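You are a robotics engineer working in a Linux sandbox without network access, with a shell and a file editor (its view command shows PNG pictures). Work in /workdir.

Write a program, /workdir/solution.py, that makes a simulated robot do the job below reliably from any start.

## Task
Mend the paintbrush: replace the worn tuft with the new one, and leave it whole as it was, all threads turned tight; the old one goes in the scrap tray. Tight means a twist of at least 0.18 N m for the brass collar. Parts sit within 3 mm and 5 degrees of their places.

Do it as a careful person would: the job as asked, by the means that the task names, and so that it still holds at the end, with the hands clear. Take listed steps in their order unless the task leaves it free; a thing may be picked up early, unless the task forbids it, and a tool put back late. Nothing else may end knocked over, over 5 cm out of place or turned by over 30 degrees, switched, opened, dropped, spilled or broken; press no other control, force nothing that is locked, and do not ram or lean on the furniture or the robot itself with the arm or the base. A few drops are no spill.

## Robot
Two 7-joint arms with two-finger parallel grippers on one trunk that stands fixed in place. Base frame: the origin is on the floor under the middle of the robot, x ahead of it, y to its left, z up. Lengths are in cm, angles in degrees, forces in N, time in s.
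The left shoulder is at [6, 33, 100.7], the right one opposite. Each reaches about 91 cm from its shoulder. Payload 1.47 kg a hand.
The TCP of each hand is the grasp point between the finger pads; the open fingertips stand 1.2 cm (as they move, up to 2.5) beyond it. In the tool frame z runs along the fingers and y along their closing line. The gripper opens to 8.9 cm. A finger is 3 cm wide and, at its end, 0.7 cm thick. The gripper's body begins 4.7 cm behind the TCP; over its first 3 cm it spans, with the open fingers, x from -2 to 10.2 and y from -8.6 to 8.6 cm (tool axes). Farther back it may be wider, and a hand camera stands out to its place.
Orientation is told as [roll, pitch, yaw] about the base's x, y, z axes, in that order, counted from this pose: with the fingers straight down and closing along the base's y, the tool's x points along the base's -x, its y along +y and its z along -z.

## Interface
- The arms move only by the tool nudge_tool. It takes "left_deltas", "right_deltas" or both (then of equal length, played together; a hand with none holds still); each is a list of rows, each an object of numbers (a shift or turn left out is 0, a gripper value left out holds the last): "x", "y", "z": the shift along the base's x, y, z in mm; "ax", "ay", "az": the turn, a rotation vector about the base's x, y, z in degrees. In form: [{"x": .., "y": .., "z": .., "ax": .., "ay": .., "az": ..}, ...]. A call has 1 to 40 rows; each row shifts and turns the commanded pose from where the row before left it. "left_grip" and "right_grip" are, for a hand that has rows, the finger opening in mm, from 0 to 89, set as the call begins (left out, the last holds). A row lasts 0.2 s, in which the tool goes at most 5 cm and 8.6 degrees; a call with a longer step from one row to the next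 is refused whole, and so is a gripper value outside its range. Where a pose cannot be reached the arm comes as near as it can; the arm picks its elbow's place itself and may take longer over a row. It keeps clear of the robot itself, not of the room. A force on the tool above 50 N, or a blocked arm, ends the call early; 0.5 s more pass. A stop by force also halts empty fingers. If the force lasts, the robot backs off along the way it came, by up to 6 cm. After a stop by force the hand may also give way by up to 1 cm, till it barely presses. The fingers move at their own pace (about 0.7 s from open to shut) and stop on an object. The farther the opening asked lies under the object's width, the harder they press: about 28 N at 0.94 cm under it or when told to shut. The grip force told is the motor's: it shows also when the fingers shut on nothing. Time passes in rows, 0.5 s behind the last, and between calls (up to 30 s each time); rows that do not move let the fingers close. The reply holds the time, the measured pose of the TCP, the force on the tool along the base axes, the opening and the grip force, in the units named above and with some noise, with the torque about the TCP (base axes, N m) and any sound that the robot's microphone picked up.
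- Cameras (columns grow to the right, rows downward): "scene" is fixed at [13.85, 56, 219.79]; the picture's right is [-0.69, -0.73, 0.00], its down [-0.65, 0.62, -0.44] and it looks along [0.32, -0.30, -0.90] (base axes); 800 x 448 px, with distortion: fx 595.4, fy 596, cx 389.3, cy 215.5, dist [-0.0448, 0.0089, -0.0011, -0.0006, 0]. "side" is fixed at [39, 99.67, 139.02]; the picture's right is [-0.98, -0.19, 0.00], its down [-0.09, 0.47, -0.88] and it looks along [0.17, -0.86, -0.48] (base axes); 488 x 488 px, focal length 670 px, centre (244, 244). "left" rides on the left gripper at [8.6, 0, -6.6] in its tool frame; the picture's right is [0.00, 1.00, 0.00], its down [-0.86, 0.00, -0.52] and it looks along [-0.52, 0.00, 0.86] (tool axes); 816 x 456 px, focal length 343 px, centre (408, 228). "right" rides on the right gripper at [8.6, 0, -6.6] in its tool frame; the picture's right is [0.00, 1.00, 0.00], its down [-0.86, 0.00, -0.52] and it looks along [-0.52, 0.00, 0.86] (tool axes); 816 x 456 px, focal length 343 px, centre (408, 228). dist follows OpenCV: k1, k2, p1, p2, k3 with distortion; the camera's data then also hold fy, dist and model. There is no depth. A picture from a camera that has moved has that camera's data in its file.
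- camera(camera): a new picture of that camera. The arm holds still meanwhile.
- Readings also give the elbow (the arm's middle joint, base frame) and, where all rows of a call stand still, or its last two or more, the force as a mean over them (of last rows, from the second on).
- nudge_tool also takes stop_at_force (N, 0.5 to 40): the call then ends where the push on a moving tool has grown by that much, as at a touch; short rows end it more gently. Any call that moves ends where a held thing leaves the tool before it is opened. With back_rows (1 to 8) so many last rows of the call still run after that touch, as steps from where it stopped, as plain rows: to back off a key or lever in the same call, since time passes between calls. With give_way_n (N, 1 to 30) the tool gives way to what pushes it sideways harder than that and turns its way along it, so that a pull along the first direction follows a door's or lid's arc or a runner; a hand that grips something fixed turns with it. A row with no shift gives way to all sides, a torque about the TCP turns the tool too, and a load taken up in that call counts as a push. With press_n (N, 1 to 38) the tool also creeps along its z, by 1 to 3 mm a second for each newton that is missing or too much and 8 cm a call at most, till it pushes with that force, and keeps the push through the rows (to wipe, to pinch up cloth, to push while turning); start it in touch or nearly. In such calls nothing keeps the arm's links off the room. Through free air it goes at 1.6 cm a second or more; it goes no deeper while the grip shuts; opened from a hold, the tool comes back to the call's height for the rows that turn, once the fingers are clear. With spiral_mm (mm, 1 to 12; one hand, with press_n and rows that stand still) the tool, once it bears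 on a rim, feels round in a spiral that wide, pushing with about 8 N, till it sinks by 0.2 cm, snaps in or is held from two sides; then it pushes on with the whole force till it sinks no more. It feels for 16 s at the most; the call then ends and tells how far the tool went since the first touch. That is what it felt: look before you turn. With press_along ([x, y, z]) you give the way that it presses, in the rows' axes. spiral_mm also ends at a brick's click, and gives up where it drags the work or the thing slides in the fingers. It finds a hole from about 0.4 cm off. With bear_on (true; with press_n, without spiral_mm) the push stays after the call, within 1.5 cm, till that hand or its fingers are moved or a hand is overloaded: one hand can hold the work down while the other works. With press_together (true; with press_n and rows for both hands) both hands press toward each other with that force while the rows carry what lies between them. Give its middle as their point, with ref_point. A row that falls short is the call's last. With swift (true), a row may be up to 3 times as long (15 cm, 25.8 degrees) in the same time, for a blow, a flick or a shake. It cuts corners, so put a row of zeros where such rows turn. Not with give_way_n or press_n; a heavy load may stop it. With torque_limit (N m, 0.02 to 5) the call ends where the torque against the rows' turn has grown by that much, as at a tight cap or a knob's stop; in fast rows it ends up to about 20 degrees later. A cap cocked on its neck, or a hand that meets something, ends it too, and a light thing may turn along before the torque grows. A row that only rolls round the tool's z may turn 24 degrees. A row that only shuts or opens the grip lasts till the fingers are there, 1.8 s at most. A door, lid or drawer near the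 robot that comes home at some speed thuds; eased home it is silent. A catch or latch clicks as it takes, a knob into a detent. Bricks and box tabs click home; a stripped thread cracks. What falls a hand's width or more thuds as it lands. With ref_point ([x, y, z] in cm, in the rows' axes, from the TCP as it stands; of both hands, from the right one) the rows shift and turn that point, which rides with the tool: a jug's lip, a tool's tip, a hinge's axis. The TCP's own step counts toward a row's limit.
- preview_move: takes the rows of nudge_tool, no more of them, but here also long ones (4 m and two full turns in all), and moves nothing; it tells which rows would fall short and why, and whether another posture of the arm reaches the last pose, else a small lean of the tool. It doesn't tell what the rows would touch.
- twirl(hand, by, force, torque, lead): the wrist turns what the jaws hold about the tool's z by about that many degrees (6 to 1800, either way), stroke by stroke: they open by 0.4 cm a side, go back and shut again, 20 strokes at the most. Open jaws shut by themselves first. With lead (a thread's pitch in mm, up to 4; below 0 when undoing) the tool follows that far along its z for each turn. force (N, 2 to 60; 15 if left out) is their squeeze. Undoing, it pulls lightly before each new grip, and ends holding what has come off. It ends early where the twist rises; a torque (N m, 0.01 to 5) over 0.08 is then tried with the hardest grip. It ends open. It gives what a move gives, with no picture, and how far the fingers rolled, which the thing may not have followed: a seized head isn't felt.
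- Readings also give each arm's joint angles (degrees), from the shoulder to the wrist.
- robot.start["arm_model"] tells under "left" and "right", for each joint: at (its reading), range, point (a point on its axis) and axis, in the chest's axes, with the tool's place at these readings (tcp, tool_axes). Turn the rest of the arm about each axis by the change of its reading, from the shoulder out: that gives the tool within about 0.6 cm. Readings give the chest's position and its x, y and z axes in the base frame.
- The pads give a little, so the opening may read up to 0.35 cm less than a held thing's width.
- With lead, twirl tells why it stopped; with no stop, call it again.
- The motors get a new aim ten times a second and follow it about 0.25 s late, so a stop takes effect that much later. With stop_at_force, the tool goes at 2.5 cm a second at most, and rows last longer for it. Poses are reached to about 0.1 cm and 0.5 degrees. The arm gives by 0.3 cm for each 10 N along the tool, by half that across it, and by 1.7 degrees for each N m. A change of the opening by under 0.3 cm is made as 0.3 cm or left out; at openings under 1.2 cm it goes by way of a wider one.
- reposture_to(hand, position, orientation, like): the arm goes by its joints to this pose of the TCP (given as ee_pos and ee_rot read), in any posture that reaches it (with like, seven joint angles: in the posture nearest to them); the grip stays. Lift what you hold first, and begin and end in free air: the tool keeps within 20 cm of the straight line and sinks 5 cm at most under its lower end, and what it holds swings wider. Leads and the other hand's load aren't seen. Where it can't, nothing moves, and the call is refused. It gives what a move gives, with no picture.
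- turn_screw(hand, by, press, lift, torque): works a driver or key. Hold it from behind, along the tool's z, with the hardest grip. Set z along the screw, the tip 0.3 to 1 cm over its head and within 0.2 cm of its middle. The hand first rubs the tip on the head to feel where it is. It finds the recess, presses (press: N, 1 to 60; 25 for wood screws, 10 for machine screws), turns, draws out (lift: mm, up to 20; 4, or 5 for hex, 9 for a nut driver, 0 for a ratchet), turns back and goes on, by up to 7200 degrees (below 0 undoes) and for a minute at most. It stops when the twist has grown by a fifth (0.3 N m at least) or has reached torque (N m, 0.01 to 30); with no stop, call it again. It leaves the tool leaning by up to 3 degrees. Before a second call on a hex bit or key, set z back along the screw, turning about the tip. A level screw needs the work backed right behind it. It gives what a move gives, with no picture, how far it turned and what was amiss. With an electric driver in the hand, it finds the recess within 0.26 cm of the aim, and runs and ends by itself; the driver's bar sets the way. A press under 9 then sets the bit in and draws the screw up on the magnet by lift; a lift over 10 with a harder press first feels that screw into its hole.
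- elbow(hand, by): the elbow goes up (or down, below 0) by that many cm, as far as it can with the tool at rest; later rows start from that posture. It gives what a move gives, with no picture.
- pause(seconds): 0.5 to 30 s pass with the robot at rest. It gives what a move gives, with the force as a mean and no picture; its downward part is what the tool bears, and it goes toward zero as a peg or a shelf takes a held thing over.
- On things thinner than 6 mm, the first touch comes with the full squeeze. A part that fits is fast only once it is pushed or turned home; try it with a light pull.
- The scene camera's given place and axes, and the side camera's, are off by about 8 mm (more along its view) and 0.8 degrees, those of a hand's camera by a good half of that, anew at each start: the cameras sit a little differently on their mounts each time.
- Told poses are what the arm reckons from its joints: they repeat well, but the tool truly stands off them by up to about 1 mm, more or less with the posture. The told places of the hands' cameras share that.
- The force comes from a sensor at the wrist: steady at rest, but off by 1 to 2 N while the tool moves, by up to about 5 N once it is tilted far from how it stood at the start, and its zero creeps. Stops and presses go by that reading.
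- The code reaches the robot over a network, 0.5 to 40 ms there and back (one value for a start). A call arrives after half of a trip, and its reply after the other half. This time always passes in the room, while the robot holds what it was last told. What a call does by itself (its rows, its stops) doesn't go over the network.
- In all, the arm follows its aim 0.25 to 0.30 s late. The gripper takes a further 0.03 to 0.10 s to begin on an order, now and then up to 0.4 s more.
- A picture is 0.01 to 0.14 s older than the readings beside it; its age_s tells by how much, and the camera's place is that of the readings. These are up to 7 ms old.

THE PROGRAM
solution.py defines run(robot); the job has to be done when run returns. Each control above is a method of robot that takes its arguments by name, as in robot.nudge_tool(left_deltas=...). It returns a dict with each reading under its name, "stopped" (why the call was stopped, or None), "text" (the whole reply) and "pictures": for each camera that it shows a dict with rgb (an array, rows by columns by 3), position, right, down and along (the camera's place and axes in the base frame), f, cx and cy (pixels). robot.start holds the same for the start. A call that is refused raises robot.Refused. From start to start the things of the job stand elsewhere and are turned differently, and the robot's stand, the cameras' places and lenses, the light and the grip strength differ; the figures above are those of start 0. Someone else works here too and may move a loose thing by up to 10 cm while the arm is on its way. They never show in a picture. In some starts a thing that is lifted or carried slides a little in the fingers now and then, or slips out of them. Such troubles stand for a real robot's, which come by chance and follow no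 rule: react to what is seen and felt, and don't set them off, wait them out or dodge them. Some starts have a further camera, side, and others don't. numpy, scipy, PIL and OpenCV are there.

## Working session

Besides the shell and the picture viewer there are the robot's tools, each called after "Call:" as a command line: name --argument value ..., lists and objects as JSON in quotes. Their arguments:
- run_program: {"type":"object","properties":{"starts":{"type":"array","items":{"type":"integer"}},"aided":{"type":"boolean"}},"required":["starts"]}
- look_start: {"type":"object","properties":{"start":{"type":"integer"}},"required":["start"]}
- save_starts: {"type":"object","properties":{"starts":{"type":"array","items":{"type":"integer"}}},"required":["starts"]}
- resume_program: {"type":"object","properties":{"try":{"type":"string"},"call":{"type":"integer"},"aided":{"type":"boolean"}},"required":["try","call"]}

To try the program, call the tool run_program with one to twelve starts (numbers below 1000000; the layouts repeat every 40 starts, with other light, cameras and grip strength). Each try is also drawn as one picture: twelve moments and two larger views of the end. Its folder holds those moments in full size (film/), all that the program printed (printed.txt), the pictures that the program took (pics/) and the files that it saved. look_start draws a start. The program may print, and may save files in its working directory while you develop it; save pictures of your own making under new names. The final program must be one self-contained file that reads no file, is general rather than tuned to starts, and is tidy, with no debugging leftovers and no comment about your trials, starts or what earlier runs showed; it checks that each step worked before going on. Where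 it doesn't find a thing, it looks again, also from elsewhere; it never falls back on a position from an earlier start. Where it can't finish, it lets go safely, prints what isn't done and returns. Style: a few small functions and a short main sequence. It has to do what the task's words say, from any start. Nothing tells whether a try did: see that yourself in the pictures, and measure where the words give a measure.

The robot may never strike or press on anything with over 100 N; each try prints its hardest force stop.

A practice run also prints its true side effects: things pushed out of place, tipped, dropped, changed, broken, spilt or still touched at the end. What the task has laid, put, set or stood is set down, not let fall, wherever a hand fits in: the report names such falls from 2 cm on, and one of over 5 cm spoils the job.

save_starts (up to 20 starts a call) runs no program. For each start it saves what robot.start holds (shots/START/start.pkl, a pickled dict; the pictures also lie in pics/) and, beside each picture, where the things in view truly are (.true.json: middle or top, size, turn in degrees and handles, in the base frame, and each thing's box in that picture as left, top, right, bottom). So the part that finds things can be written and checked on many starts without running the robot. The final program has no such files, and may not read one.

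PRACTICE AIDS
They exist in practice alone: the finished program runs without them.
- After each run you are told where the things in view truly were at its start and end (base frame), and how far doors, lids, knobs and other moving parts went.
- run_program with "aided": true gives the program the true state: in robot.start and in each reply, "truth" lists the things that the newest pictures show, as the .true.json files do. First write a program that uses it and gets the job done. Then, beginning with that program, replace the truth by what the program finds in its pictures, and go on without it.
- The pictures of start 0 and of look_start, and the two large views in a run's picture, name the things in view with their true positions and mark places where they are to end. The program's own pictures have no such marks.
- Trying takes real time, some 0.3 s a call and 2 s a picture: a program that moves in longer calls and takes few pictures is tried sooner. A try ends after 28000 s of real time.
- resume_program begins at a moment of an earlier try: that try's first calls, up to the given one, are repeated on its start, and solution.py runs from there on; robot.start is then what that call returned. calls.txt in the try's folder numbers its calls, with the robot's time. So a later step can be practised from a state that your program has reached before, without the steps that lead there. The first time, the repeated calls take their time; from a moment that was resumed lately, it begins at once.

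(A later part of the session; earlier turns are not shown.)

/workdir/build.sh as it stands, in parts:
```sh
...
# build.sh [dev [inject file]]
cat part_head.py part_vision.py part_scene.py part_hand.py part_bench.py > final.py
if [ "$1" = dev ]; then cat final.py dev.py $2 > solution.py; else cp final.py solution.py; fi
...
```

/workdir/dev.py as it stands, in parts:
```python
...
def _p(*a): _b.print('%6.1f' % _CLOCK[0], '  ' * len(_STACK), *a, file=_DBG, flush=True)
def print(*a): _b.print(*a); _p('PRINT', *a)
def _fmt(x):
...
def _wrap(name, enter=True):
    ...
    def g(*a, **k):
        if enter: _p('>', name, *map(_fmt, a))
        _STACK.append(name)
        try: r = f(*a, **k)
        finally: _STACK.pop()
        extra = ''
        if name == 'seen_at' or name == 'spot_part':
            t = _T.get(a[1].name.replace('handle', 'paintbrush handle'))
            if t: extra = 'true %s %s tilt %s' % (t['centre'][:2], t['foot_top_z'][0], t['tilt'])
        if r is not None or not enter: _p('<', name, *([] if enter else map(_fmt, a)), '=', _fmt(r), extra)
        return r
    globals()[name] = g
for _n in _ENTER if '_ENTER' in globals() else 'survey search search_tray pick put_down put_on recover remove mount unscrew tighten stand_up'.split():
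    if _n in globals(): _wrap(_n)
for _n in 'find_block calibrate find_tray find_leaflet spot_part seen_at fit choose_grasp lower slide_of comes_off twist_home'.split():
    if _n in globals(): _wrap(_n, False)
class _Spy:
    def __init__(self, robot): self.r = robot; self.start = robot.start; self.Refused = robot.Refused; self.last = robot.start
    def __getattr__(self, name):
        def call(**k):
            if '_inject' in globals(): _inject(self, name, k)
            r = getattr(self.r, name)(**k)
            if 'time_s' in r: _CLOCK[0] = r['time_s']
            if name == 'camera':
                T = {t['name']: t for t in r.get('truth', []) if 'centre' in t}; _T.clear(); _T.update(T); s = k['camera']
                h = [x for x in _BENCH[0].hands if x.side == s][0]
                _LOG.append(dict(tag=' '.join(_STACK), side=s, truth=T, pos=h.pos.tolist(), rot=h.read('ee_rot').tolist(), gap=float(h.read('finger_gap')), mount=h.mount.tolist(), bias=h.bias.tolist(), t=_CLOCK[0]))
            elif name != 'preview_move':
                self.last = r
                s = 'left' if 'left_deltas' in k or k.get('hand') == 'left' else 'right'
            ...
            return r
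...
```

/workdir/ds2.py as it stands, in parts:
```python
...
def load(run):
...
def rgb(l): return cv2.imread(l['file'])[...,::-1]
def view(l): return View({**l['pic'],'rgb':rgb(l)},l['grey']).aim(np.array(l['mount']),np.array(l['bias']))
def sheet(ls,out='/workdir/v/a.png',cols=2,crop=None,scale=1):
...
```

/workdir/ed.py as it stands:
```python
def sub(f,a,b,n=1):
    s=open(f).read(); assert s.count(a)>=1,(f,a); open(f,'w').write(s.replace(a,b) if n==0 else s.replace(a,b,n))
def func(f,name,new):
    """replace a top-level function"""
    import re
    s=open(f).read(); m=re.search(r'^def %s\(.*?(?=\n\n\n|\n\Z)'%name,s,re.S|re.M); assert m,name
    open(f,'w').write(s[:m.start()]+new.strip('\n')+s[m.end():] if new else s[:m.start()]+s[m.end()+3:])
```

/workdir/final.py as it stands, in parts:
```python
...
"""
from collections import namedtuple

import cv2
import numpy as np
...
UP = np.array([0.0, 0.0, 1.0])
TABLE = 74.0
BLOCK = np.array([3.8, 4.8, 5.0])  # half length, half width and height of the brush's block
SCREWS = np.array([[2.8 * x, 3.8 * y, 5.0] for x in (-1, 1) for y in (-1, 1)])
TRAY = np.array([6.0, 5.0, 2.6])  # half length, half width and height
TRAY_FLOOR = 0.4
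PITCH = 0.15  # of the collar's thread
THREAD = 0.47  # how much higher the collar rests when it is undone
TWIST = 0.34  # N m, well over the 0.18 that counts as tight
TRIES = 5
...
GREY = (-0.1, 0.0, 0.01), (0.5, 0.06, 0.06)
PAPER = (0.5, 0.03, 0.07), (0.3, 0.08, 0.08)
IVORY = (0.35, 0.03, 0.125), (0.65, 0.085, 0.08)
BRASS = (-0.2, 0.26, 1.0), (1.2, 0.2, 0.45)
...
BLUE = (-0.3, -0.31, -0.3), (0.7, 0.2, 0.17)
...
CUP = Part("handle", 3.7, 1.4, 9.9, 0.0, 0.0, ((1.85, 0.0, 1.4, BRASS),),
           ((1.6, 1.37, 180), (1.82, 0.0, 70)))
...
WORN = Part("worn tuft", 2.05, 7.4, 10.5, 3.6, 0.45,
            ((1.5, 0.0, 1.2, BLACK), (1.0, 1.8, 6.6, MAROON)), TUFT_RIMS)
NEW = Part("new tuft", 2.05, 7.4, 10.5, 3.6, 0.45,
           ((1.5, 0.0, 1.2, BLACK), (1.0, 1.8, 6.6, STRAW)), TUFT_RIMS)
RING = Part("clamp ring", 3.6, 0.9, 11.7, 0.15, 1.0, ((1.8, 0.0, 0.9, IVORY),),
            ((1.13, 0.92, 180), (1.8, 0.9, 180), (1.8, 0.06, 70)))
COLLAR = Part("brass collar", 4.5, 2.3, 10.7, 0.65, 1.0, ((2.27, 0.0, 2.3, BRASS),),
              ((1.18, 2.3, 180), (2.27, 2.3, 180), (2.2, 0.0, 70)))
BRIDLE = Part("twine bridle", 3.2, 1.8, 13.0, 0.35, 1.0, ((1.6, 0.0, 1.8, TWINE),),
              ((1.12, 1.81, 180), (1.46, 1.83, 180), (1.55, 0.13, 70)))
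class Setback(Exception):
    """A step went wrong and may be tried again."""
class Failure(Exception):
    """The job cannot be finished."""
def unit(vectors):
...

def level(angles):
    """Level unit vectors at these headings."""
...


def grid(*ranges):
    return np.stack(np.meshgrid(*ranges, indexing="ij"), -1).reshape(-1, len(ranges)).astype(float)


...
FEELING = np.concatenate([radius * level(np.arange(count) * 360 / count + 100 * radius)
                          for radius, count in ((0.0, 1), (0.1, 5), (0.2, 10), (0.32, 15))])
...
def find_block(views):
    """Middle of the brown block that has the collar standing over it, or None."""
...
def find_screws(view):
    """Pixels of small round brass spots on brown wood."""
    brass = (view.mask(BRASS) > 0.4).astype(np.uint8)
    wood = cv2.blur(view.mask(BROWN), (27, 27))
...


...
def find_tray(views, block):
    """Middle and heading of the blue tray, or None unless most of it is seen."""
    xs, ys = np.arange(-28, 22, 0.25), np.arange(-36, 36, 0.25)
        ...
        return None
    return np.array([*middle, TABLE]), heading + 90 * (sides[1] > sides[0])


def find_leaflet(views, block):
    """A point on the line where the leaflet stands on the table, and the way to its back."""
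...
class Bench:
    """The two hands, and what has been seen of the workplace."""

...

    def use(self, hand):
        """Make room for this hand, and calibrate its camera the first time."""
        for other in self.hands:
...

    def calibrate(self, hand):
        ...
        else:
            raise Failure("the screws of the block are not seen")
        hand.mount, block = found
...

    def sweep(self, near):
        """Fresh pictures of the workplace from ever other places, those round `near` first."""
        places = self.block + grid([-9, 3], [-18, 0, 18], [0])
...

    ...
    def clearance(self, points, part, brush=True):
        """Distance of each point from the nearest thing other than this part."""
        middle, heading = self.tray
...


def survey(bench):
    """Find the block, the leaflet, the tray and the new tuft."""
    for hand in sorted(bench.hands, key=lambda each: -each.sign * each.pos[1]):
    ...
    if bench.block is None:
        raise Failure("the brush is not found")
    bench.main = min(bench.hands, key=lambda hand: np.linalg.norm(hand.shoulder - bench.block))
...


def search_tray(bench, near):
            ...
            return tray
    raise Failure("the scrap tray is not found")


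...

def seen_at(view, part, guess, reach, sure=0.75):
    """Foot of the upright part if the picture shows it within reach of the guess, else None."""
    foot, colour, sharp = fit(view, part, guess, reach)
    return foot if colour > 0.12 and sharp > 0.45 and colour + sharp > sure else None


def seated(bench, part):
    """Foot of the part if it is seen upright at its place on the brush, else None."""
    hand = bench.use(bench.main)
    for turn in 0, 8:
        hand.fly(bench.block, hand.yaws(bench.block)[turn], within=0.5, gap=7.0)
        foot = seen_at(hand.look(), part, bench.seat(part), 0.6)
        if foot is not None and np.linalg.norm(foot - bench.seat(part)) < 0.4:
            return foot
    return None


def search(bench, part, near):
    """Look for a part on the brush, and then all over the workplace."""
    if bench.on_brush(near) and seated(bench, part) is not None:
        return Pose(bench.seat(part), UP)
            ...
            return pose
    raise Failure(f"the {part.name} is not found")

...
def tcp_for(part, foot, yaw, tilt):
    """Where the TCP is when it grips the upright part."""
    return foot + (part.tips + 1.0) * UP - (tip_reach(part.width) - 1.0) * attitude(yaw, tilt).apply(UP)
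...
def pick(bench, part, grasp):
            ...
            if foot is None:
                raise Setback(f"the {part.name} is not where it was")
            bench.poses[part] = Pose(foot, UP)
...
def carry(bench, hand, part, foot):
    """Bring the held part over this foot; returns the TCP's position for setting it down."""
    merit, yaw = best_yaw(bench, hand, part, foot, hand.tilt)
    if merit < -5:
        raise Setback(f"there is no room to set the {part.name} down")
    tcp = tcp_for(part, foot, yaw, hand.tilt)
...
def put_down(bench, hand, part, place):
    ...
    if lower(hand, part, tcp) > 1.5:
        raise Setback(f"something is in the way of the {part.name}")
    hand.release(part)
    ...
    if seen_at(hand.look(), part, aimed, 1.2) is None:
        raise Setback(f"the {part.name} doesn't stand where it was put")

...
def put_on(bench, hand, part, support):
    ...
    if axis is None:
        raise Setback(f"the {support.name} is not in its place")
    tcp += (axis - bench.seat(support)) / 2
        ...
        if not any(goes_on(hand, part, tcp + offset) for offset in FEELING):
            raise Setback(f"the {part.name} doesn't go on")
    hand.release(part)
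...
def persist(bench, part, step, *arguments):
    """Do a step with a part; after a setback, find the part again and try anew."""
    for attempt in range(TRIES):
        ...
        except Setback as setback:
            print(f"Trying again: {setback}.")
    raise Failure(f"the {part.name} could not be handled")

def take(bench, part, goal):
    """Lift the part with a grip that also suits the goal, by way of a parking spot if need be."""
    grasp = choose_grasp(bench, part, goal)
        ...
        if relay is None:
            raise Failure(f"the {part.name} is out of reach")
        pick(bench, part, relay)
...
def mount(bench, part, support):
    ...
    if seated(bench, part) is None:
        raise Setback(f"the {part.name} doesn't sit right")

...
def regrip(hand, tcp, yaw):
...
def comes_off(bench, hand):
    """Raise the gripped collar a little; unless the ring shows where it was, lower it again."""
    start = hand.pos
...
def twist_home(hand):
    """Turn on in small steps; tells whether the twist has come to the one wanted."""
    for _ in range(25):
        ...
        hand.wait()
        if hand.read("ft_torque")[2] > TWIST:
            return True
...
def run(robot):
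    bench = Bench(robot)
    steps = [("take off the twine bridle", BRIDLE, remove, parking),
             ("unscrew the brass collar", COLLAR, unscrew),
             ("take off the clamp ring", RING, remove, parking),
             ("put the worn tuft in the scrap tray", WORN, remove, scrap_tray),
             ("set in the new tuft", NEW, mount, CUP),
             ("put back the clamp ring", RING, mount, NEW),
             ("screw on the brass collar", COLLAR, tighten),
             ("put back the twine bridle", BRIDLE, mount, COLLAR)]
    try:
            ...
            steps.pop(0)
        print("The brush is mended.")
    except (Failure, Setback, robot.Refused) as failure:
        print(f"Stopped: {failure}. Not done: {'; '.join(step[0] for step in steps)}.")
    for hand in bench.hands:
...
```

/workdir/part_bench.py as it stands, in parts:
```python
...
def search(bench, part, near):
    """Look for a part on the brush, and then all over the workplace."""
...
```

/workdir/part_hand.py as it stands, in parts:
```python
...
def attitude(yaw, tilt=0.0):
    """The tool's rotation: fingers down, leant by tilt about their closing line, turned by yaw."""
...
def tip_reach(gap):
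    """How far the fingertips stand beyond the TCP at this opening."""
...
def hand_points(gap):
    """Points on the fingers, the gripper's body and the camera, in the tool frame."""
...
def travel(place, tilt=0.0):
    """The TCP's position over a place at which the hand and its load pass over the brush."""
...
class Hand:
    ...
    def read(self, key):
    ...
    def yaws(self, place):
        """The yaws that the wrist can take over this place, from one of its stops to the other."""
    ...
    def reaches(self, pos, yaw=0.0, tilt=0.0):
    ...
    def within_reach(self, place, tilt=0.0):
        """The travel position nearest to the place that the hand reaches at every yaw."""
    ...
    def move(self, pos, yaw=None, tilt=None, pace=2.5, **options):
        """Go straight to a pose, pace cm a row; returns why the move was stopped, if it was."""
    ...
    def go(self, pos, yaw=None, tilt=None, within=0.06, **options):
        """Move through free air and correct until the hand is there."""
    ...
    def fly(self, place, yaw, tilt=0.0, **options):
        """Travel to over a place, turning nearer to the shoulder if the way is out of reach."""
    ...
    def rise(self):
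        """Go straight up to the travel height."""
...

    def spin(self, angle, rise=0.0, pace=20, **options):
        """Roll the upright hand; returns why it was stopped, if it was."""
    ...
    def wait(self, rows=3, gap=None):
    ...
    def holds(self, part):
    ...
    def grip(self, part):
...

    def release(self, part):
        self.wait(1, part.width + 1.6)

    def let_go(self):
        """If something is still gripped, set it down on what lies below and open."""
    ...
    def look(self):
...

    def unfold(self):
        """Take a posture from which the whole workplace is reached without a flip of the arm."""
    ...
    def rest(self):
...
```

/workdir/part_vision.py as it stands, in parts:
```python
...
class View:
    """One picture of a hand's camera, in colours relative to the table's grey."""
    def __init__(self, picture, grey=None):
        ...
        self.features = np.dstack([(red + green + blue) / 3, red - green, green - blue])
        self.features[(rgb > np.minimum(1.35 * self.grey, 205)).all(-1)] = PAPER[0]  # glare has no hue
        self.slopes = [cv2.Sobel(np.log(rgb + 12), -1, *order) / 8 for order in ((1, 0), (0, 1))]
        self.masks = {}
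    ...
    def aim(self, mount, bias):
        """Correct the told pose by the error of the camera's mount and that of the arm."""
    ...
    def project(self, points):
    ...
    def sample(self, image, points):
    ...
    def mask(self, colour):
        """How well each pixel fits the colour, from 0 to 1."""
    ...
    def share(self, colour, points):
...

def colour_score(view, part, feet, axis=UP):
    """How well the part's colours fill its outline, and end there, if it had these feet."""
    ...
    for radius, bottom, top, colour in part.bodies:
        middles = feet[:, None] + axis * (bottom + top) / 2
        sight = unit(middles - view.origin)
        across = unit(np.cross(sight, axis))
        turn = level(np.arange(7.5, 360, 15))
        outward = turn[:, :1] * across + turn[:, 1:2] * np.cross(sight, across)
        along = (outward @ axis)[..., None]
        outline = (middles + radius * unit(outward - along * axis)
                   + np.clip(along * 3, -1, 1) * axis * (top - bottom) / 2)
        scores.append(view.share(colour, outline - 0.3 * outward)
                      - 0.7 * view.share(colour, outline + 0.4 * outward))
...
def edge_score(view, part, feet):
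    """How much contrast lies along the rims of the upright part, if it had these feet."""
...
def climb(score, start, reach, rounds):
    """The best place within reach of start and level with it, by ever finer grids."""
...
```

View /workdir/v/a.png

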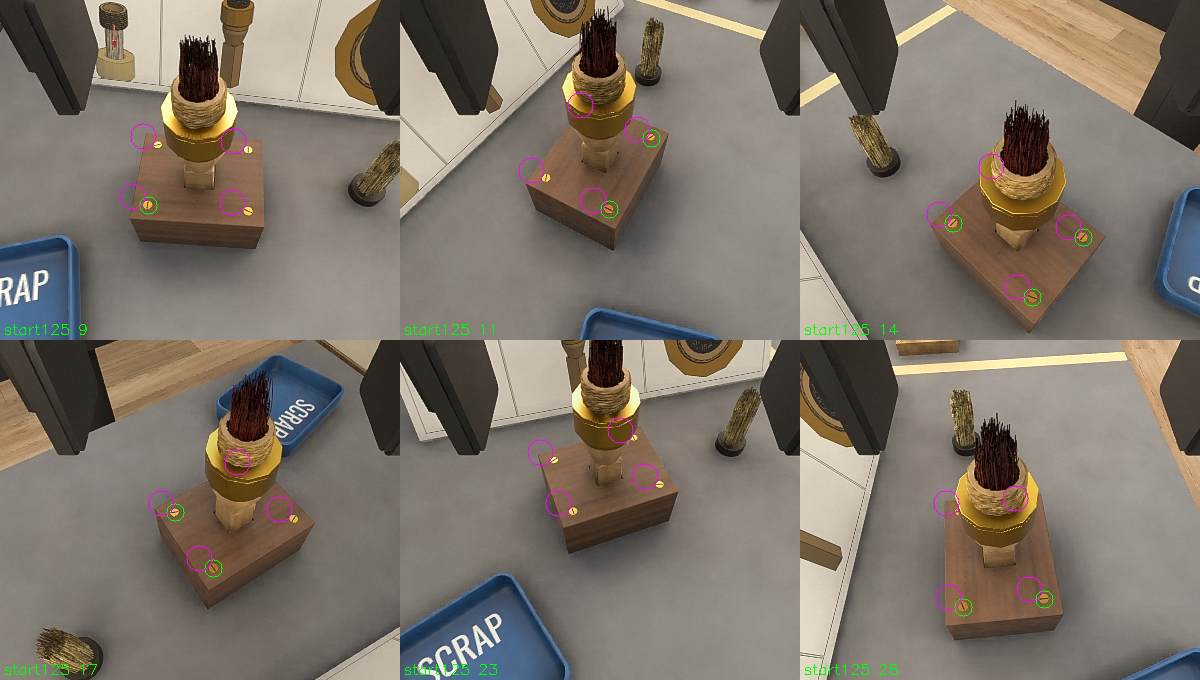

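```bash
cd /workdir && cat > t2.py <<'EOF'
from ds2 import *
import re
F=[]
for run in sorted(glob.glob('runs/01[5678]*')+glob.glob('runs/02[01]*')):
    A=load(os.path.basename(run))
    m=re.search(r'calibrate.*= \(\[.*\] \[(.*?), (.*?), 74',open(run+'/debug.txt').read())
    if not m: continue
    block=np.array([float(m[1]),float(m[2]),74.]); n=0;tot=0
    ls=[l for l in A if l['tag']=='survey'][2:6]; last=[l for l in A if l['side']==ls[0]['side']][-1]
    for l in ls:
        v=view(l).aim(np.array(last['mount']),np.zeros(3)); s=find_screws(v); n+=len(s)
        for p in block+SCREWS:
            px=v.project(p); sight=(p-v.origin)[:2]; rel=(block-v.origin)[:2]
            if (p-block)[:2]@unit(rel)>1 and abs(np.cross(unit(rel),(p-block)[:2]))<4: continue
            tot+=1
            hit=len(s) and np.linalg.norm(s-px,axis=1).min()<4
            f=np.median(v.sample(v.features,p+.2*level(np.arange(0,360,30))),0)
            if not hit: print(run[5:],np.round(f,2),v.sample(rgb(l).copy(),(p+.2*level(np.arange(0,360,30)))).mean(0).round())
    F.append(n)
print(F)
EOF
python t2.py 2>&1 | grep -v Warn | tail -50
```

```text
  if (p-block)[:2]@unit(rel)>1 and abs(np.cross(unit(rel),(p-block)[:2]))<4: continue
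016_start29 [0.3  0.14 0.72] [216. 175.  76.]
016_start31 [0.6  0.14 0.71] [234. 197.  75.]
016_start38 [0.34 0.14 0.74] [212. 178.  73.]
017_start46 [0.2  0.12 0.67] [205. 173.  79.]
017_start48 [-0.32  0.27  0.85] [128.  89.  29.]
017_start54 [ 0.43 -0.01  0.68] [243. 225. 100.]
017_start54 [0.39 0.   0.6 ] [238. 221. 113.]
017_start66 [0.42 0.14 0.7 ] [239. 190.  79.]
017_start66 [0.39 0.15 0.71] [234. 184.  76.]
017_start70 [0.36 0.18 0.81] [221. 184.  78.]
018_start54 [ 0.44 -0.01  0.68] [242. 226. 100.]
018_start54 [ 0.43 -0.01  0.61] [242. 229. 115.]
020_start110 [0.36 0.01 0.56] [244. 237. 129.]
020_start113 [0.37 0.08 0.62] [238. 230. 118.]
020_start113 [0.41 0.06 0.61] [240. 237. 123.]
020_start116 [0.5  0.03 0.07] [243. 236. 142.]
020_start120 [0.57 0.1  0.7 ] [230. 190.  82.]
020_start122 [0.42 0.14 0.69] [230. 202.  94.]
020_start125 [0.16 0.11 0.64] [232. 199.  95.]
020_start125 [ 0.31 -0.    0.41] [241. 231. 140.]
020_start125 [0.17 0.1  0.59] [229. 200. 100.]
021_start110 [0.36 0.02 0.57] [244. 235. 126.]
021_start125 [0.14 0.13 0.64] [233. 197.  92.]
021_start125 [ 0.33 -0.    0.41] [240. 232. 142.]
021_start125 [0.18 0.1  0.58] [227. 198.  98.]
021_start125 [0.03 0.12 0.65] [204. 172.  78.]
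[13, 11, 11, 12, 13, 12, 13, 12, 12, 13, 13, 12, 12, 13, 11, 12, 13, 11, 11, 13, 11, 11, 13, 12, 13, 11, 13, 12, 13, 12, 13, 12, 13, 9, 13, 12, 13, 8]
```

```bash
cd /workdir && sed -n '/put_on  left brass/,/seen_at  brass collar.*84.7/p' runs/021_start119/debug.txt | cut -c1-160; cat > t2.py <<'EOF'
from ds2 import *
A=load('021_start119')
ls=[l for l in A if l['tag']=='tighten mount put_on']
for l in ls: print(l['t'],np.round(l['pos'],2),{k:(t['centre'],t['tilt']) for k,t in l['truth'].items() if k in('brass collar','clamp ring','new tuft','paintbrush handle')})
sheet(ls,cols=2,crop=(250,0,570,330),scale=1.3)
EOF
python t2.py
```

```text
 324.6      > put_on  left brass collar clamp ring
 327.2          < fit  clamp ring [64.99, 1.01, 85.7] 0.60 = ([65.04, 0.99, 85.7] 0.65 0.67) 
 327.2        < seen_at  clamp ring [64.99, 1.01, 85.7] 0.60 = [65.04, 0.99, 85.7] true [65.0, 1.0] 85.7 tilt 0
 333.2        < lower left brass collar [65.02, 1.0, 88.15] = 1.36 
 333.2          < fit  brass collar [65.04, 0.99, 86.6] 0.60 = ([64.86, 0.96, 86.6] 0.56 0.68) 
 333.2        < seen_at  brass collar [65.04, 0.99, 86.6] 0.60 = [64.86, 0.96, 86.6] true [65.0, 1.0] 86.5 tilt 0
 337.3        < lower left brass collar [65.19, 1.03, 88.15] = 1.43 
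 341.3        < lower left brass collar [65.29, 1.05, 88.15] = 1.42 
 345.3        < lower left brass collar [65.2, 1.13, 88.15] = 1.43 
 350.0        < lower left brass collar [65.1, 1.08, 88.15] = -0.02 
 353.8        < fit  brass collar [64.99, 1.01, 84.7] 0.60 = ([65.18, 0.99, 84.7] 0.64 0.66) 
 353.8      < seen_at  brass collar [64.99, 1.01, 84.7] 0.60 = [65.18, 0.99, 84.7] true [65.0, 1.0] 85.1 tilt 0
327.2 [64.98  0.99 95.75] {'new tuft': ([65.0, 1.0, 88.2], 0), 'clamp ring': ([65.0, 1.0, 86.1], 0), 'brass collar': ([64.9, 1.0, 93.9], 0), 'paintbrush handle': ([65.0, 1.0, 79.9], 0)}
333.2 [65.04  0.98 89.51] {'new tuft': ([65.0, 1.0, 88.2], 0), 'brass collar': ([65.0, 1.0, 87.7], 0), 'paintbrush handle': ([65.0, 1.0, 80.0], 0)}
```

View /workdir/v/a.png

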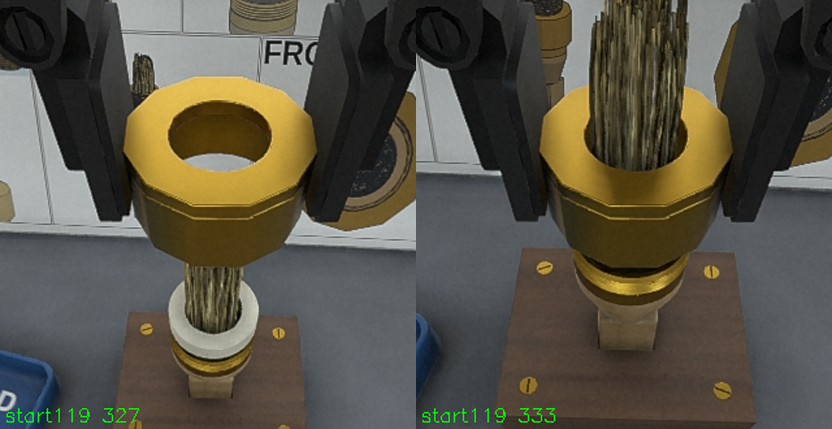

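```bash
cd /workdir && cp part_bench.py old_bench.py && python - <<'EOF'
from ed import *
sub('part_head.py','TWINE =','SHINE = (0.35, 0.07, 0.62), (0.45, 0.13, 0.27)  # brass with glare on it\nTWINE =')
sub('part_scene.py','brass = (view.mask(BRASS) > 0.4).astype(np.uint8)','brass = (np.maximum(view.mask(BRASS), view.mask(SHINE)) > 0.4).astype(np.uint8)')
sub('part_vision.py','''        self.features[(rgb > np.minimum(1.35 * self.grey, 205)).all(-1)] = PAPER[0]  # glare has no hue
''','''        glare = (rgb > np.minimum(1.35 * self.grey, 205)).all(-1) & (green - blue < 0.25)
        self.features[glare] = PAPER[0]
''')
EOF
cat > part_bench.py <<'EOF'


# ---------------------------------------------------------------- the workplace

class Bench:
    """The two hands, and what has been seen of the workplace."""

    def __init__(self, robot):
        self.hands = Hand(robot, "left"), Hand(robot, "right")
        self.main = self.block = self.tray = self.leaflet = None
        self.views = []  # pictures of the untouched workplace
        self.feet = {}  # where each part was last seen
        self.taken = []  # parking spots that turned out to be taken
        self.undone = False  # whether the collar has been turned to the end of its thread

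    def use(self, hand):
        """Make room for this hand, and calibrate its camera the first time."""
        for other in self.hands:
            if other is not hand:
                other.rest()
        hand.rise()
        if not hand.calibrated:
            self.calibrate(hand)
        return hand

    def calibrate(self, hand):
        views = []
        for turn, back in (0, 4), (7, 8), (14, 3), (21, 6), (3, 9), (10, 4), (17, 8), (25, 4):
            views.append(hand.peer(self.block - back * level(hand.yaws(self.block)[turn]), turn))
            found = len(views) >= 4 and calibrate(views, self.block)
            if found:
                break
        else:
            raise Failure("the screws of the block are not seen")
        hand.mount, block = found
        if hand is self.main:
            self.block = block
        hand.bias, hand.calibrated = block - self.block, True
        self.views += [view.aim(hand.mount, hand.bias) for view in views]

    def sweep(self, near):
        """Fresh pictures of the workplace from ever other places, those round `near` first."""
        places = self.block + grid([-9, 3], [-18, 0, 18], [0])
        for place in [near, *sorted(places, key=lambda place: distance(place, near))]:
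            hand = self.main
            if distance(hand.within_reach(place), place) > 8:
                hand = min(self.hands, key=lambda each: distance(each.shoulder, place))
            for turn in 0, 12:
                yield self.use(hand).peer(place, turn)

    def seat(self, part):
        return self.block + part.seat * UP

    def on_brush(self, foot):
        return distance(foot, self.block) < 1.5 and foot[2] > TABLE + 8

    def in_tray(self, places):
        middle, sides = self.tray
        return (np.abs((places - middle) @ sides.T) < TRAY[:2]).all(-1)

    def floor(self):
        """A fine grid of the places before the leaflet, each on the table, the tray or the block."""
        places = self.block + grid(np.arange(-22, 20, 0.4), np.arange(-36, 32, 0.4), [0])
        on_block = (np.abs(places - self.block)[:, :2] < BLOCK[:2]).all(-1)
        places[:, 2] += np.maximum(on_block * BLOCK[2], self.in_tray(places) * TRAY_FLOOR)
        foot, back = self.leaflet
        return places[(foot - places) @ back > 1]

    def clearance(self, points, part, brush=True):
        """Distance of each point from the nearest thing other than this part."""
        middle, sides = self.tray
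        rim = [spot for spot in grid(*[np.linspace(-1, 1, 7)] * 2) if max(abs(spot)) == 1]
        posts = [(middle + (spot * TRAY[:2]) @ sides, 0.5, TRAY[2]) for spot in rim]
        posts += [(self.block + spot, 2.3, BLOCK[2]) for spot in grid([-1.9, 1.9], [-2.9, 0, 2.9], [0])]
        posts += [(self.block, 2.3, 18.0)] * brush
        posts += [(foot, other.bodies[0][0], foot[2] - TABLE + other.height)
                  for other, foot in self.feet.items() if other is not part and not self.on_brush(foot)]
        places, radii, heights = map(np.array, zip(*posts))
        beside = distance(points[..., None, :], places) - radii
        above = points[..., None, 2] - TABLE - heights
        foot, back = self.leaflet
        before_leaflet = (foot - points) @ (0.88 * back - 0.47 * UP)
        return np.minimum(np.maximum(beside, above).min(-1), before_leaflet)


def survey(bench):
    """Find the block, the leaflet, the tray and the new tuft."""
    for hand in sorted(bench.hands, key=lambda each: -each.sign * each.pos[1]):
        hand.unfold()
    bench.block = search_block(bench.hands)
    bench.main = min(bench.hands, key=lambda hand: distance(hand.shoulder, bench.block))
    bench.use(bench.main)
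    bench.leaflet = find_leaflet(bench.views, bench.block)
    bench.tray = find_tray(bench.views, bench.block) or search_tray(bench, bench.block)
    bench.feet = {part: bench.seat(part) for part in (WORN, RING, COLLAR, BRIDLE)}
    bench.feet[NEW] = search(bench, NEW, chain(bench.views, bench.sweep(bench.block)))


def search_block(hands):
    block = find_block([hand.look() for hand in hands])
    for x, (hand, other) in product((44.0, 54.0), (hands, hands[::-1])):
        if block is None:
            other.rest()
            block = find_block([hand.peer(np.array([x, 6.0 * hand.sign, TABLE]))])
    if block is None:
        raise Failure("the brush is not found")
    return block


def search_tray(bench, near):
    for view in bench.sweep(near):
        tray = find_tray([view], bench.block)
        if tray:
            return tray
    raise Failure("the scrap tray is not found")


def search(bench, part, views):
    """Foot of a part that stands about, from the first of these views to show it clearly."""
    for view in views:
        foot = find_part(view, part, bench.floor())
        if foot is not None:
            return foot
    raise Failure(f"the {part.name} is not found")


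def seated(bench, part):
    """Foot of the part if it is seen upright at its place on the brush, else None."""
    hand = bench.use(bench.main)
    for turn in 0, 8:
        foot = seen_at(hand.peer(bench.block, turn), part, bench.seat(part), 0.6)
        if foot is not None and distance(foot, bench.block) < 0.45:
            return foot
    return None


def parking(bench, part):
    """A bare spot of the table with room round it, near the brush and in reach."""
    spots = bench.block + grid(np.arange(-16, 5), np.arange(-20, 21), [0])
    spots = spots[[bench.main.reaches(travel(spot)) for spot in spots] & ~bench.in_tray(spots)]
    around = spots[:, None] + disc(1, 2.5, 4)
    bare = np.max([view.sample(view.mask(GREY), around) for view in bench.views], axis=0) > 0.5
    merit = np.minimum(bench.clearance(spots, part), 6.5) - 0.05 * distance(spots, bench.block)
    merit += 20 * bare.mean(-1) + [all(hand.reaches(travel(spot)) for hand in bench.hands) for spot in spots]
    for taken in bench.taken:
        merit -= 10 * (distance(spots, taken) < 8)
    return spots[merit.argmax()]


# ---------------------------------------------------------------- handling

def tcp_for(part, foot, yaw=0.0, tilt=0.0):
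    """Where the TCP is when it grips the upright part."""
    return foot + (part.tips + 1.0) * UP - (tip_reach(part.width) - 1.0) * attitude(yaw, tilt).apply(UP)


def best_yaw(bench, hand, part, foot, tilt):
    """Merit and yaw of the roomiest grip on the part at this foot; under -5, no grip fits."""
    options = [(-99.0, 0.0)]
    for turn, yaw in enumerate(hand.yaws(foot)):
        tcp = tcp_for(part, foot, yaw, tilt)
        if hand.reaches(tcp, yaw, tilt) and hand.reaches(travel(tcp, tilt), yaw, tilt):
            points = tcp + attitude(yaw, tilt).apply(hand_points(part.width + 2.0))
            room = bench.clearance(points, part, brush=not bench.on_brush(foot)).min()
            options.append((min(room, 2.0) - 0.02 * turn - 10 * (room < 0.2), yaw))
    return max(options)


def choose_grasp(bench, part, goal):
    """The hand, yaw and tilt that best take the part to the goal, or None."""
    options = []
    for hand, tilt in product(bench.hands, (0, -12, 12, -24, 24)):
        merit, yaw = best_yaw(bench, hand, part, bench.feet[part], tilt)
        merit = min(merit, best_yaw(bench, hand, part, goal, tilt)[0])
        options.append((merit - 0.04 * abs(tilt) - 0.5 * (hand is not bench.main), (hand, yaw, tilt)))
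    merit, grasp = max(options, key=lambda option: option[0])
    return grasp if merit > -5 else None


def pick(bench, part, hand, yaw, tilt):
    """Look at the part from above and again from close by, then grip and lift it."""
    foot = bench.feet[part]
    bench.use(hand).fly(tcp_for(part, foot, yaw, tilt), yaw, tilt, within=0.5, gap=part.width + 2.0)
    for height in [0.0] if bench.on_brush(foot) else [part.height - part.tips + 1.2, 0.0]:
        foot = seen_at(hand.look(), part, foot, 1.2)
        if foot is None:
            raise Setback(f"the {part.name} is not where it was")
        bench.feet[part] = foot
        hand.descend(tcp_for(part, foot, yaw, tilt) + height * UP)
    hand.grip(part)
    hand.lift(part)
    return hand


def take(bench, part, goal):
    """Lift the part with a grip that also suits the goal, by way of a parking spot if need be."""
    grasp = choose_grasp(bench, part, goal)
    relay = grasp is None and choose_grasp(bench, part, parking(bench, part))
    if relay:
        park(bench, pick(bench, part, *relay), part)
        grasp = choose_grasp(bench, part, goal)
    if grasp is None:
        raise Setback(f"the {part.name} is out of reach")
    return pick(bench, part, *grasp)


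def carry(bench, hand, part, foot):
    """Bring the held part over this foot; returns the TCP's position for setting it down."""
    merit, yaw = best_yaw(bench, hand, part, foot, hand.tilt)
    if merit < -5:
        raise Setback(f"there is no room to set the {part.name} down")
    tcp = tcp_for(part, foot, yaw, hand.tilt)
    hand.fly(tcp, yaw, hand.tilt)
    return tcp


def put_down(bench, hand, part, foot, tcp):
    """Set the carried part down, let go and check that it stands; returns the view of it."""
    if hand.lower(part, tcp) > 1.5:
        raise Setback(f"something is in the way of the {part.name}")
    bench.feet[part] = foot
    hand.leave(part)
    view = hand.look()
    if seen_at(view, part, foot, 1.2) is None:
        raise Setback(f"the {part.name} doesn't stand where it was put")
    return view


def park(bench, hand, part):
    """Set the held part down on a spot of the table that is seen to be bare."""
    for _ in range(TRIES):
        foot = parking(bench, part)
        tcp = carry(bench, hand, part, foot)
        if hand.look().share(GREY, foot + disc(1, 2.5)) > 0.7:
            return put_down(bench, hand, part, foot, tcp)
        bench.taken.append(foot)
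    raise Setback(f"there is no bare spot for the {part.name}")


def put_on(bench, hand, part, support):
    """Lower the held part on to the brush, centred on its support. If it lands on a rim, see how
    far off it is and feel round there for the way in."""
    foot = bench.seat(part) + THREAD * (part is COLLAR) * UP
    tcp = carry(bench, hand, part, foot)
    axis = seen_at(hand.look(), support, bench.seat(support), 0.6)
    if axis is None:
        raise Setback(f"the {support.name} is not in its place")
    tcp += 0.6 * (axis - bench.seat(support))
    if hand.lower(part, tcp) > part.snag:
        landed = seen_at(hand.look(), part, axis + support.height * UP, 0.6)
        if landed is not None:
            tcp[:2] -= 0.6 * (landed - axis)[:2]
        if all(hand.lower(part, tcp + offset, hop=0.4) > part.snag for offset in FEELING):
            raise Setback(f"the {part.name} doesn't go on")
    bench.feet[part] = foot
    hand.leave(part)


def recover(bench, part):
    """After a setback: park the part if it is still held, else clear the hands and find it anew."""
    for hand in bench.hands:
        if hand.holds(part):
            hand.rise()
            return park(bench, hand, part)
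        if not hand.resting:
            hand.wait(5, 7.0)
            hand.rise()
    last = bench.feet[part]
    if distance(last, bench.block) < 1.5 and seated(bench, part) is not None:
        bench.feet[part] = bench.seat(part)
    else:
        bench.feet[part] = search(bench, part, bench.sweep(last))


def persist(bench, step, part, *arguments):
    """Do a step with a part; after a setback, find the part again and try anew."""
    for attempt in range(TRIES):
        try:
            if attempt:
                recover(bench, part)
            return step(bench, part, *arguments)
        except Setback as setback:
            print(f"Trying again: {setback}.")
    raise Failure(f"the {part.name} could not be handled")


# ---------------------------------------------------------------- the steps of the job

def remove(bench, part):
    """Take a loose part off the brush and park it."""
    if bench.on_brush(bench.feet[part]):
        park(bench, take(bench, part, parking(bench, part)), part)


def scrap(bench, part):
    """Stand the part in the middle of the tray, and check that the tray's floor is round it."""
    if not bench.on_brush(bench.feet[part]):
        bench.tray = search_tray(bench, bench.tray[0])
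    foot = bench.tray[0] + TRAY_FLOOR * UP
    hand = take(bench, part, foot)
    tcp = carry(bench, hand, part, foot)
    if hand.look().share(BLUE, foot + disc(2.5, 3.5)) < 0.55:
        raise Setback("the scrap tray is not where it was")
    if put_down(bench, hand, part, foot, tcp).share(BLUE, foot + disc(2.5, 3.5)) < 0.4:
        raise Setback(f"the {part.name} is not in the tray")


def mount(bench, part, support):
    """Put a part on the brush and check that it sits."""
    if not bench.on_brush(bench.feet[part]):
        put_on(bench, take(bench, part, bench.seat(part)), part, support)
    if seated(bench, part) is None:
        raise Setback(f"the {part.name} doesn't sit right")


def reach_round(bench, collar):
    """Bring the open hand round the collar; returns the TCP's position when the collar is tight,
    and the clockwise and the anticlockwise end of a stroke."""
    foot = seated(bench, collar)
    if foot is None:
        raise Setback(f"the {collar.name} is not on the brush")
    tcp = tcp_for(collar, (foot + bench.seat(collar)) / 2)
    bench.main.descend(tcp, gap=collar.width + 2.0)
    return tcp, *sorted(bench.main.yaws(tcp)[[1, 19]])


def unscrew(bench, collar):
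    """Undo the collar by half turns, check that it lifts off alone, and park it."""
    if not bench.on_brush(bench.feet[collar]):
        return
    hand = bench.main
    tcp, inward, outward = reach_round(bench, collar)
    if bench.undone:  # a collar that rests on the thread's start frees only after a turn inward
        hand.regrip(collar, tcp + THREAD * UP, outward)
        hand.spin(inward - outward, -PITCH / 2, torque_limit=0.12)
    for stroke in range(5 if bench.undone else 0, 8):
        hand.regrip(collar, tcp + min(stroke * PITCH / 2, THREAD) * UP, inward)
        hand.spin(outward - inward, PITCH / 2)
    bench.undone = True
    if not comes_off(bench, hand):
        hand.leave(collar)
        raise Setback(f"the {collar.name} doesn't come off")
    hand.lift(collar)
    park(bench, hand, collar)


def comes_off(bench, hand):
    """Raise the gripped collar a little; unless the ring shows where it was, lower it again."""
    start = hand.pos
    if not hand.move(start + 2.5 * UP, pace=0.45, stop_at_force=7):
        near_side = bench.seat(RING) + 0.4 * UP - 1.75 * level(hand.yaw + np.arange(-45, 46, 5))
        if hand.look().share(IVORY, near_side) > 0.3:
            return True
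    hand.move(start, pace=0.45, stop_at_force=10)
    return False


def tighten(bench, collar):
    """Set the collar on, screw it down by half turns, and end in small steps at a firm twist."""
    mount(bench, collar, RING)
    hand, snug = bench.main, False
    tcp, inward, outward = reach_round(bench, collar)
    for stroke in range(20):
        hand.regrip(collar, tcp + max(THREAD - stroke * PITCH / 2, 0.0) * UP, outward)
        if snug and twist_home(hand):
            return hand.leave(collar)
        snug = hand.spin(inward - hand.yaw, -PITCH / 2, pace=15 if stroke < 4 else 5, torque_limit=0.12)
    raise Failure(f"the {collar.name} doesn't get tight")


def twist_home(hand):
    """Turn on in small steps; tells whether the twist has come to the one wanted."""
    for _ in range(25):
        hand.spin(-2.0)
        hand.wait()
        if hand.read("ft_torque")[2] > TWIST:
            return True
    return False


def run(robot):
    bench = Bench(robot)
    steps = [("take off the twine bridle", remove, BRIDLE),
             ("unscrew the brass collar", unscrew, COLLAR),
             ("take off the clamp ring", remove, RING),
             ("put the worn tuft in the scrap tray", scrap, WORN),
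             ("set in the new tuft", mount, NEW, CUP),
             ("put back the clamp ring", mount, RING, NEW),
             ("screw the brass collar tight", tighten, COLLAR),
             ("put back the twine bridle", mount, BRIDLE, COLLAR)]
    try:
        survey(bench)
        while steps:
            persist(bench, *steps[0][1:])
            steps.pop(0)
        print("The brush is mended.")
    except (Failure, Setback, robot.Refused) as failure:
        print(f"Stopped: {failure}. Not done: {'; '.join(step[0] for step in steps)}.")
    for hand in bench.hands:
        hand.let_go()
        hand.rest()
EOF
python - <<'EOF'
from ed import *
H='part_hand.py'
sub('part_head.py','from collections import namedtuple\n','from collections import namedtuple\nfrom itertools import chain, product\n')
sub('part_head.py','def level(angles):','''def distance(places, other):
    """How far apart, seen from above."""
    return np.linalg.norm((places - other)[..., :2], axis=-1)


def level(angles):''')
sub('part_head.py','def grid(*ranges):','''def disc(*radii):
    """Points on level circles round the origin."""
    return np.concatenate([radius * level(np.arange(0, 360, 30)) for radius in radii])


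def grid(*ranges):''')
func('part_vision.py','fit','''
def seen_at(view, part, guess, reach, sure=0.75):
    """Foot of the upright part if the picture shows it within reach of the guess, else None."""
    foot, _ = climb(lambda feet: colour_score(view, part, feet), guess, reach, 2)
    foot, sharp = climb(lambda feet: edge_score(view, part, feet), foot, 0.35, 3)
    colour = colour_score(view, part, foot[None])[0]
    return foot if colour > 0.12 and sharp > 0.45 and colour + sharp > sure else None


def find_part(view, part, places):
    """Foot of the part if the picture shows it clearly at one of these places, else None."""
    scores = colour_score(view, part, places)
    while scores.max() > 0.35:
        best = places[scores.argmax()]
        foot = seen_at(view, part, best, 0.6, sure=1.12)
        if foot is not None:
            return foot
        scores[distance(places, best) < 3] = 0
    return None
''')
sub('part_vision.py','def colour_score(view, part, feet, axis=UP):','def colour_score(view, part, feet):')
sub('part_vision.py','''        middles = feet[:, None] + axis * (bottom + top) / 2
        sight = unit(middles - view.origin)
        across = unit(np.cross(sight, axis))
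        turn = level(np.arange(7.5, 360, 15))
        outward = turn[:, :1] * across + turn[:, 1:2] * np.cross(sight, across)
        along = (outward @ axis)[..., None]
        outline = (middles + radius * unit(outward - along * axis)
                   + np.clip(along * 3, -1, 1) * axis * (top - bottom) / 2)
''','''        middles = feet[:, None] + (bottom + top) / 2 * UP
        sight = unit(middles - view.origin)
        across = unit(np.cross(sight, UP))
        turn = level(np.arange(7.5, 360, 15))
        outward = turn[:, :1] * across + turn[:, 1:2] * np.cross(sight, across)
        outline = (middles + radius * unit(outward * (1 - UP))
                   + np.clip(3 * outward, -1, 1) * (top - bottom) / 2 * UP)
''')
sub('part_scene.py','"""Middle and heading of the blue tray','"""Middle of the blue tray and the ways of its long and short side')
sub('part_scene.py','''    return np.array([*middle, TABLE]), heading + 90 * (sides[1] > sides[0])''','''    return np.array([*middle, TABLE]), level(heading + 90 * (sides[1] > sides[0]) + np.array([0, 90]))''')
sub(H,'''    def spin(self, angle, rise=0.0, pace=20, **options):''','''    def descend(self, pos, gap=None):
        """Go over a position and then straight down to it, watching for a touch."""
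        self.go(np.array([*pos[:2], self.pos[2]]), gap=gap)
        self.go(pos, stop_at_force=6)

    def spin(self, angle, rise=0.0, pace=15, **options):''')
sub(H,'''    def release(self, part):
        self.wait(1, part.width + 1.6)
''','''    def regrip(self, part, pos, yaw):
        self.wait(1, part.width + 1.6)
        self.spin(yaw - self.yaw, pace=20)
        self.go(pos, yaw)
        self.grip(part)

    def lift(self, part):
        self.rise()
        if not self.holds(part):
            raise Setback(f"the {part.name} slipped out")

    def lower(self, part, pos, hop=0.0):
        """Go over a position and down until the part touches; returns how far over it that was."""
        if hop:
            self.move(self.pos + hop * UP)
        self.go(np.array([*pos[:2], self.pos[2]]), within=0.04)
        self.move(np.array([*self.pos[:2], pos[2] - 0.5]), pace=0.45, stop_at_force=3)
        if not self.holds(part):
            raise Setback(f"the {part.name} slipped out")
        return self.pos[2] - pos[2]

    def leave(self, part):
        self.wait(1, part.width + 1.6)
        self.rise()
''')
sub(H,'''    def unfold(self):''','''    def peer(self, place, turn=0):
        """Look at a place from above, with open fingers and the wrist so many steps from its stop."""
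        pos = self.within_reach(place)
        self.fly(pos, self.yaws(pos)[turn], within=0.5, gap=8.9)
        return self.look()

    def unfold(self):''')
sub('dev.py',"'survey search search_tray pick put_down put_on recover remove mount unscrew tighten stand_up'","'survey search search_tray pick park put_down put_on recover remove scrap mount unscrew tighten'")
sub('dev.py',"find_leaflet spot_part seen_at fit choose_grasp lower slide_of comes_off","find_leaflet find_part seen_at choose_grasp comes_off")
sub('dev.py',"name == 'spot_part'","name == 'find_part'")
sub('dev.py',"        if r is not None or not enter:","""        if name == 'seen_at':
            if k.get('sure') and r is None: return r
            ft = r if r is not None else climb(lambda f: edge_score(a[0], a[1], f), a[2], .5, 3)[0]
            extra += ' col %.2f edge %.2f' % (colour_score(a[0], a[1], ft[None])[0], edge_score(a[0], a[1], ft[None])[0])
        if name == 'put_down' and a[2] is WORN: extra = 'blue %.2f' % r.share(BLUE, a[3] + disc(2.5, 3.5))
        if r is not None or not enter:""")
sub('dev.py',"class _Spy:","""_lower = Hand.lower
def _lower2(self, part, pos, hop=0.0):
    r = _lower(self, part, pos, hop); _p('< lower', part.name, _fmt(pos), '%.2f' % r); return r
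Hand.lower = _lower2
_share = View.share
def _share2(self, colour, points):
    r = _share(self, colour, points)
    if np.ndim(r) == 0: _p('share', {GREY: 'grey', BLUE: 'blue', IVORY: 'ivory'}[colour], '%.2f' % r)
    return r
View.share = _share2
class _Spy:""")
sub('dev.py',"        if name == 'put_down' and a[2] is WORN: extra = 'blue %.2f' % r.share(BLUE, a[3] + disc(2.5, 3.5))\n","")
EOF
cat > brief.py <<'EOF'
import sys,glob,re,numpy as np
for run in sorted(sum([glob.glob(f'runs/{a}*') for a in sys.argv[1:]],[])):
    L=open(run+'/debug.txt').read().split('\n'); out=[]; low=[]; tw=[]; sh={}; sc=[]
    for i,l in enumerate(L):
        s=re.sub(' +',' ',l).strip()
        if 'PRINT' in l and 'mended' not in l or 'TEXT' in l or 'Error' in l or '= None' in l and 'find_part' not in l or '= False' in l or 'INJECT' in l: out.append(s[:170])
        m=re.search(r'seen_at +(\w+ ?\w*) \[.*= \[.* col (\S+) edge (\S+)',l)
        if m: sc.append((float(m[2]),float(m[3]),m[1]))
        if '< lower' in l: low.append(s.split()[-1].replace('0.','.'))
        if ' share ' in l: sh.setdefault(s.split()[2],[]).append(float(s.split()[3]))
        if ' twist ' in l: tw.append(s.split()[2])
    gr=[re.search(r'= \((\w)\w+ \S+ (\S+)\)',l).group(1,2) for l in L if 'choose_grasp' in l and 'None' not in l]
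    print(run[9:],L[-2][:22].strip(),'| low',' '.join(x for x in low if abs(float(x))>.15),'| tw',tw[-1:],'|',''.join(a+b.strip('0') for a,b in gr),'|',{k:min(v) for k,v in sh.items()},sc and min(sc),sc and min(sc,key=lambda x:x[1]))
    for o in out[:10]: print('     ',o)
EOF
./build.sh dev; awk 'length>110' final.py
```

```text
955 solution.py
        way = [self.rot] + [attitude(*step) for step in np.linspace(start, [self.yaw, self.tilt], count + 1)[1:]]
```

Call:
run_program --starts '[110]'

```text
start 110: the program ran to its end; ended at 304 s after 194 calls; force stops 0; side effects: none; picture: runs/025_start110/film.png
truly, at the start (base frame, cm): new tuft middle [66.3, -3.8, 77.7], turned -147.0 degrees; twine bridle middle [60.0, -9.0, 87.9], turned -90.0 degrees; brass collar middle [60.0, -9.0, 85.8], turned -90.0 degrees; worn tuft middle [60.0, -9.0, 88.2], turned -90.0 degrees; scrap tray top [56.6, 9.2, 74.4], turned -71.0 degrees; paintbrush handle middle [60.0, -9.0, 79.9], turned -90.0 degrees; scrap tray middle [56.6, 9.2, 75.3], turned -71.0 degrees
truly, at the end (base frame, cm): new tuft middle [66.3, -3.8, 77.7], turned -147.0 degrees; twine bridle middle [49.0, -9.0, 74.9], turned -84.0 degrees; brass collar middle [60.3, -9.1, 86.4], turned -90.0 degrees; worn tuft middle [60.2, -9.0, 88.3], turned -90.0 degrees; scrap tray top [56.6, 9.2, 74.4], turned -71.0 degrees; madder red t-shirt middle [48.2, 40.4, 76.6], its own corners (two of the hem, then the upper outer ends) [[50.0, 39.7, 74.1], [46.6, 45.5, 74.1], [44.4, 49.1, 74.5], [54.8, 33.1, 74.1]], the middle of its top edge [48.2, 51.9, 74.1], 24% lying open; brush stock middle [51.1, -53.0, 75.1], turned -90.0 degrees; locking peg middle [64.1, -46.9, 76.5],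 turned -90.0 degrees; locking peg middle [64.1, -55.1, 76.5], turned -90.0 degrees; short cane middle [68.7, -51.0, 77.8], turned -90.0 degrees; short cane middle [68.7, -46.9, 77.8], turned -90.0 degrees; short cane middle [68.7, -55.1, 77.8], turned -90.0 degrees; short cane middle [68.7, -42.8, 77.8], turned -90.0 degrees; short cane middle [68.7, -59.2, 77.8], turned -90.0 degrees; rake brush leaflet middle [84.4, -70.0, 87.3], turned -90.0 degrees
Trying again: the brass collar doesn't come off.
Trying again: the brass collar doesn't come off.
Trying again: the brass collar doesn't come off.
Stopped: the brass collar is not found. Not done: unscrew the brass collar; take off the clamp ring; put the worn tuft in the scrap tray; set in the new tuft; put back the clamp ring; screw the brass collar tight; put back the twine bridle.
```

```bash
cd /workdir && python brief.py 025
```

```text
start110 300.3  PRINT Stopped: | low  | tw [] | r | {'grey': 0.99, 'ivory': 0.0} (0.46, 0.59, 'brass collar') (0.67, 0.58, 'brass collar')
      131.2 < comes_off right = False
      133.9 PRINT Trying again: the brass collar doesn't come off.
      182.6 < comes_off right = False
      185.3 PRINT Trying again: the brass collar doesn't come off.
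      234.1 < comes_off right = False
      236.8 PRINT Trying again: the brass collar doesn't come off.
      300.3 PRINT Stopped: the brass collar is not found. Not done: unscrew the brass collar; take off the clamp ring; put the worn tuft in the scrap tray; set in the new tuft;
```

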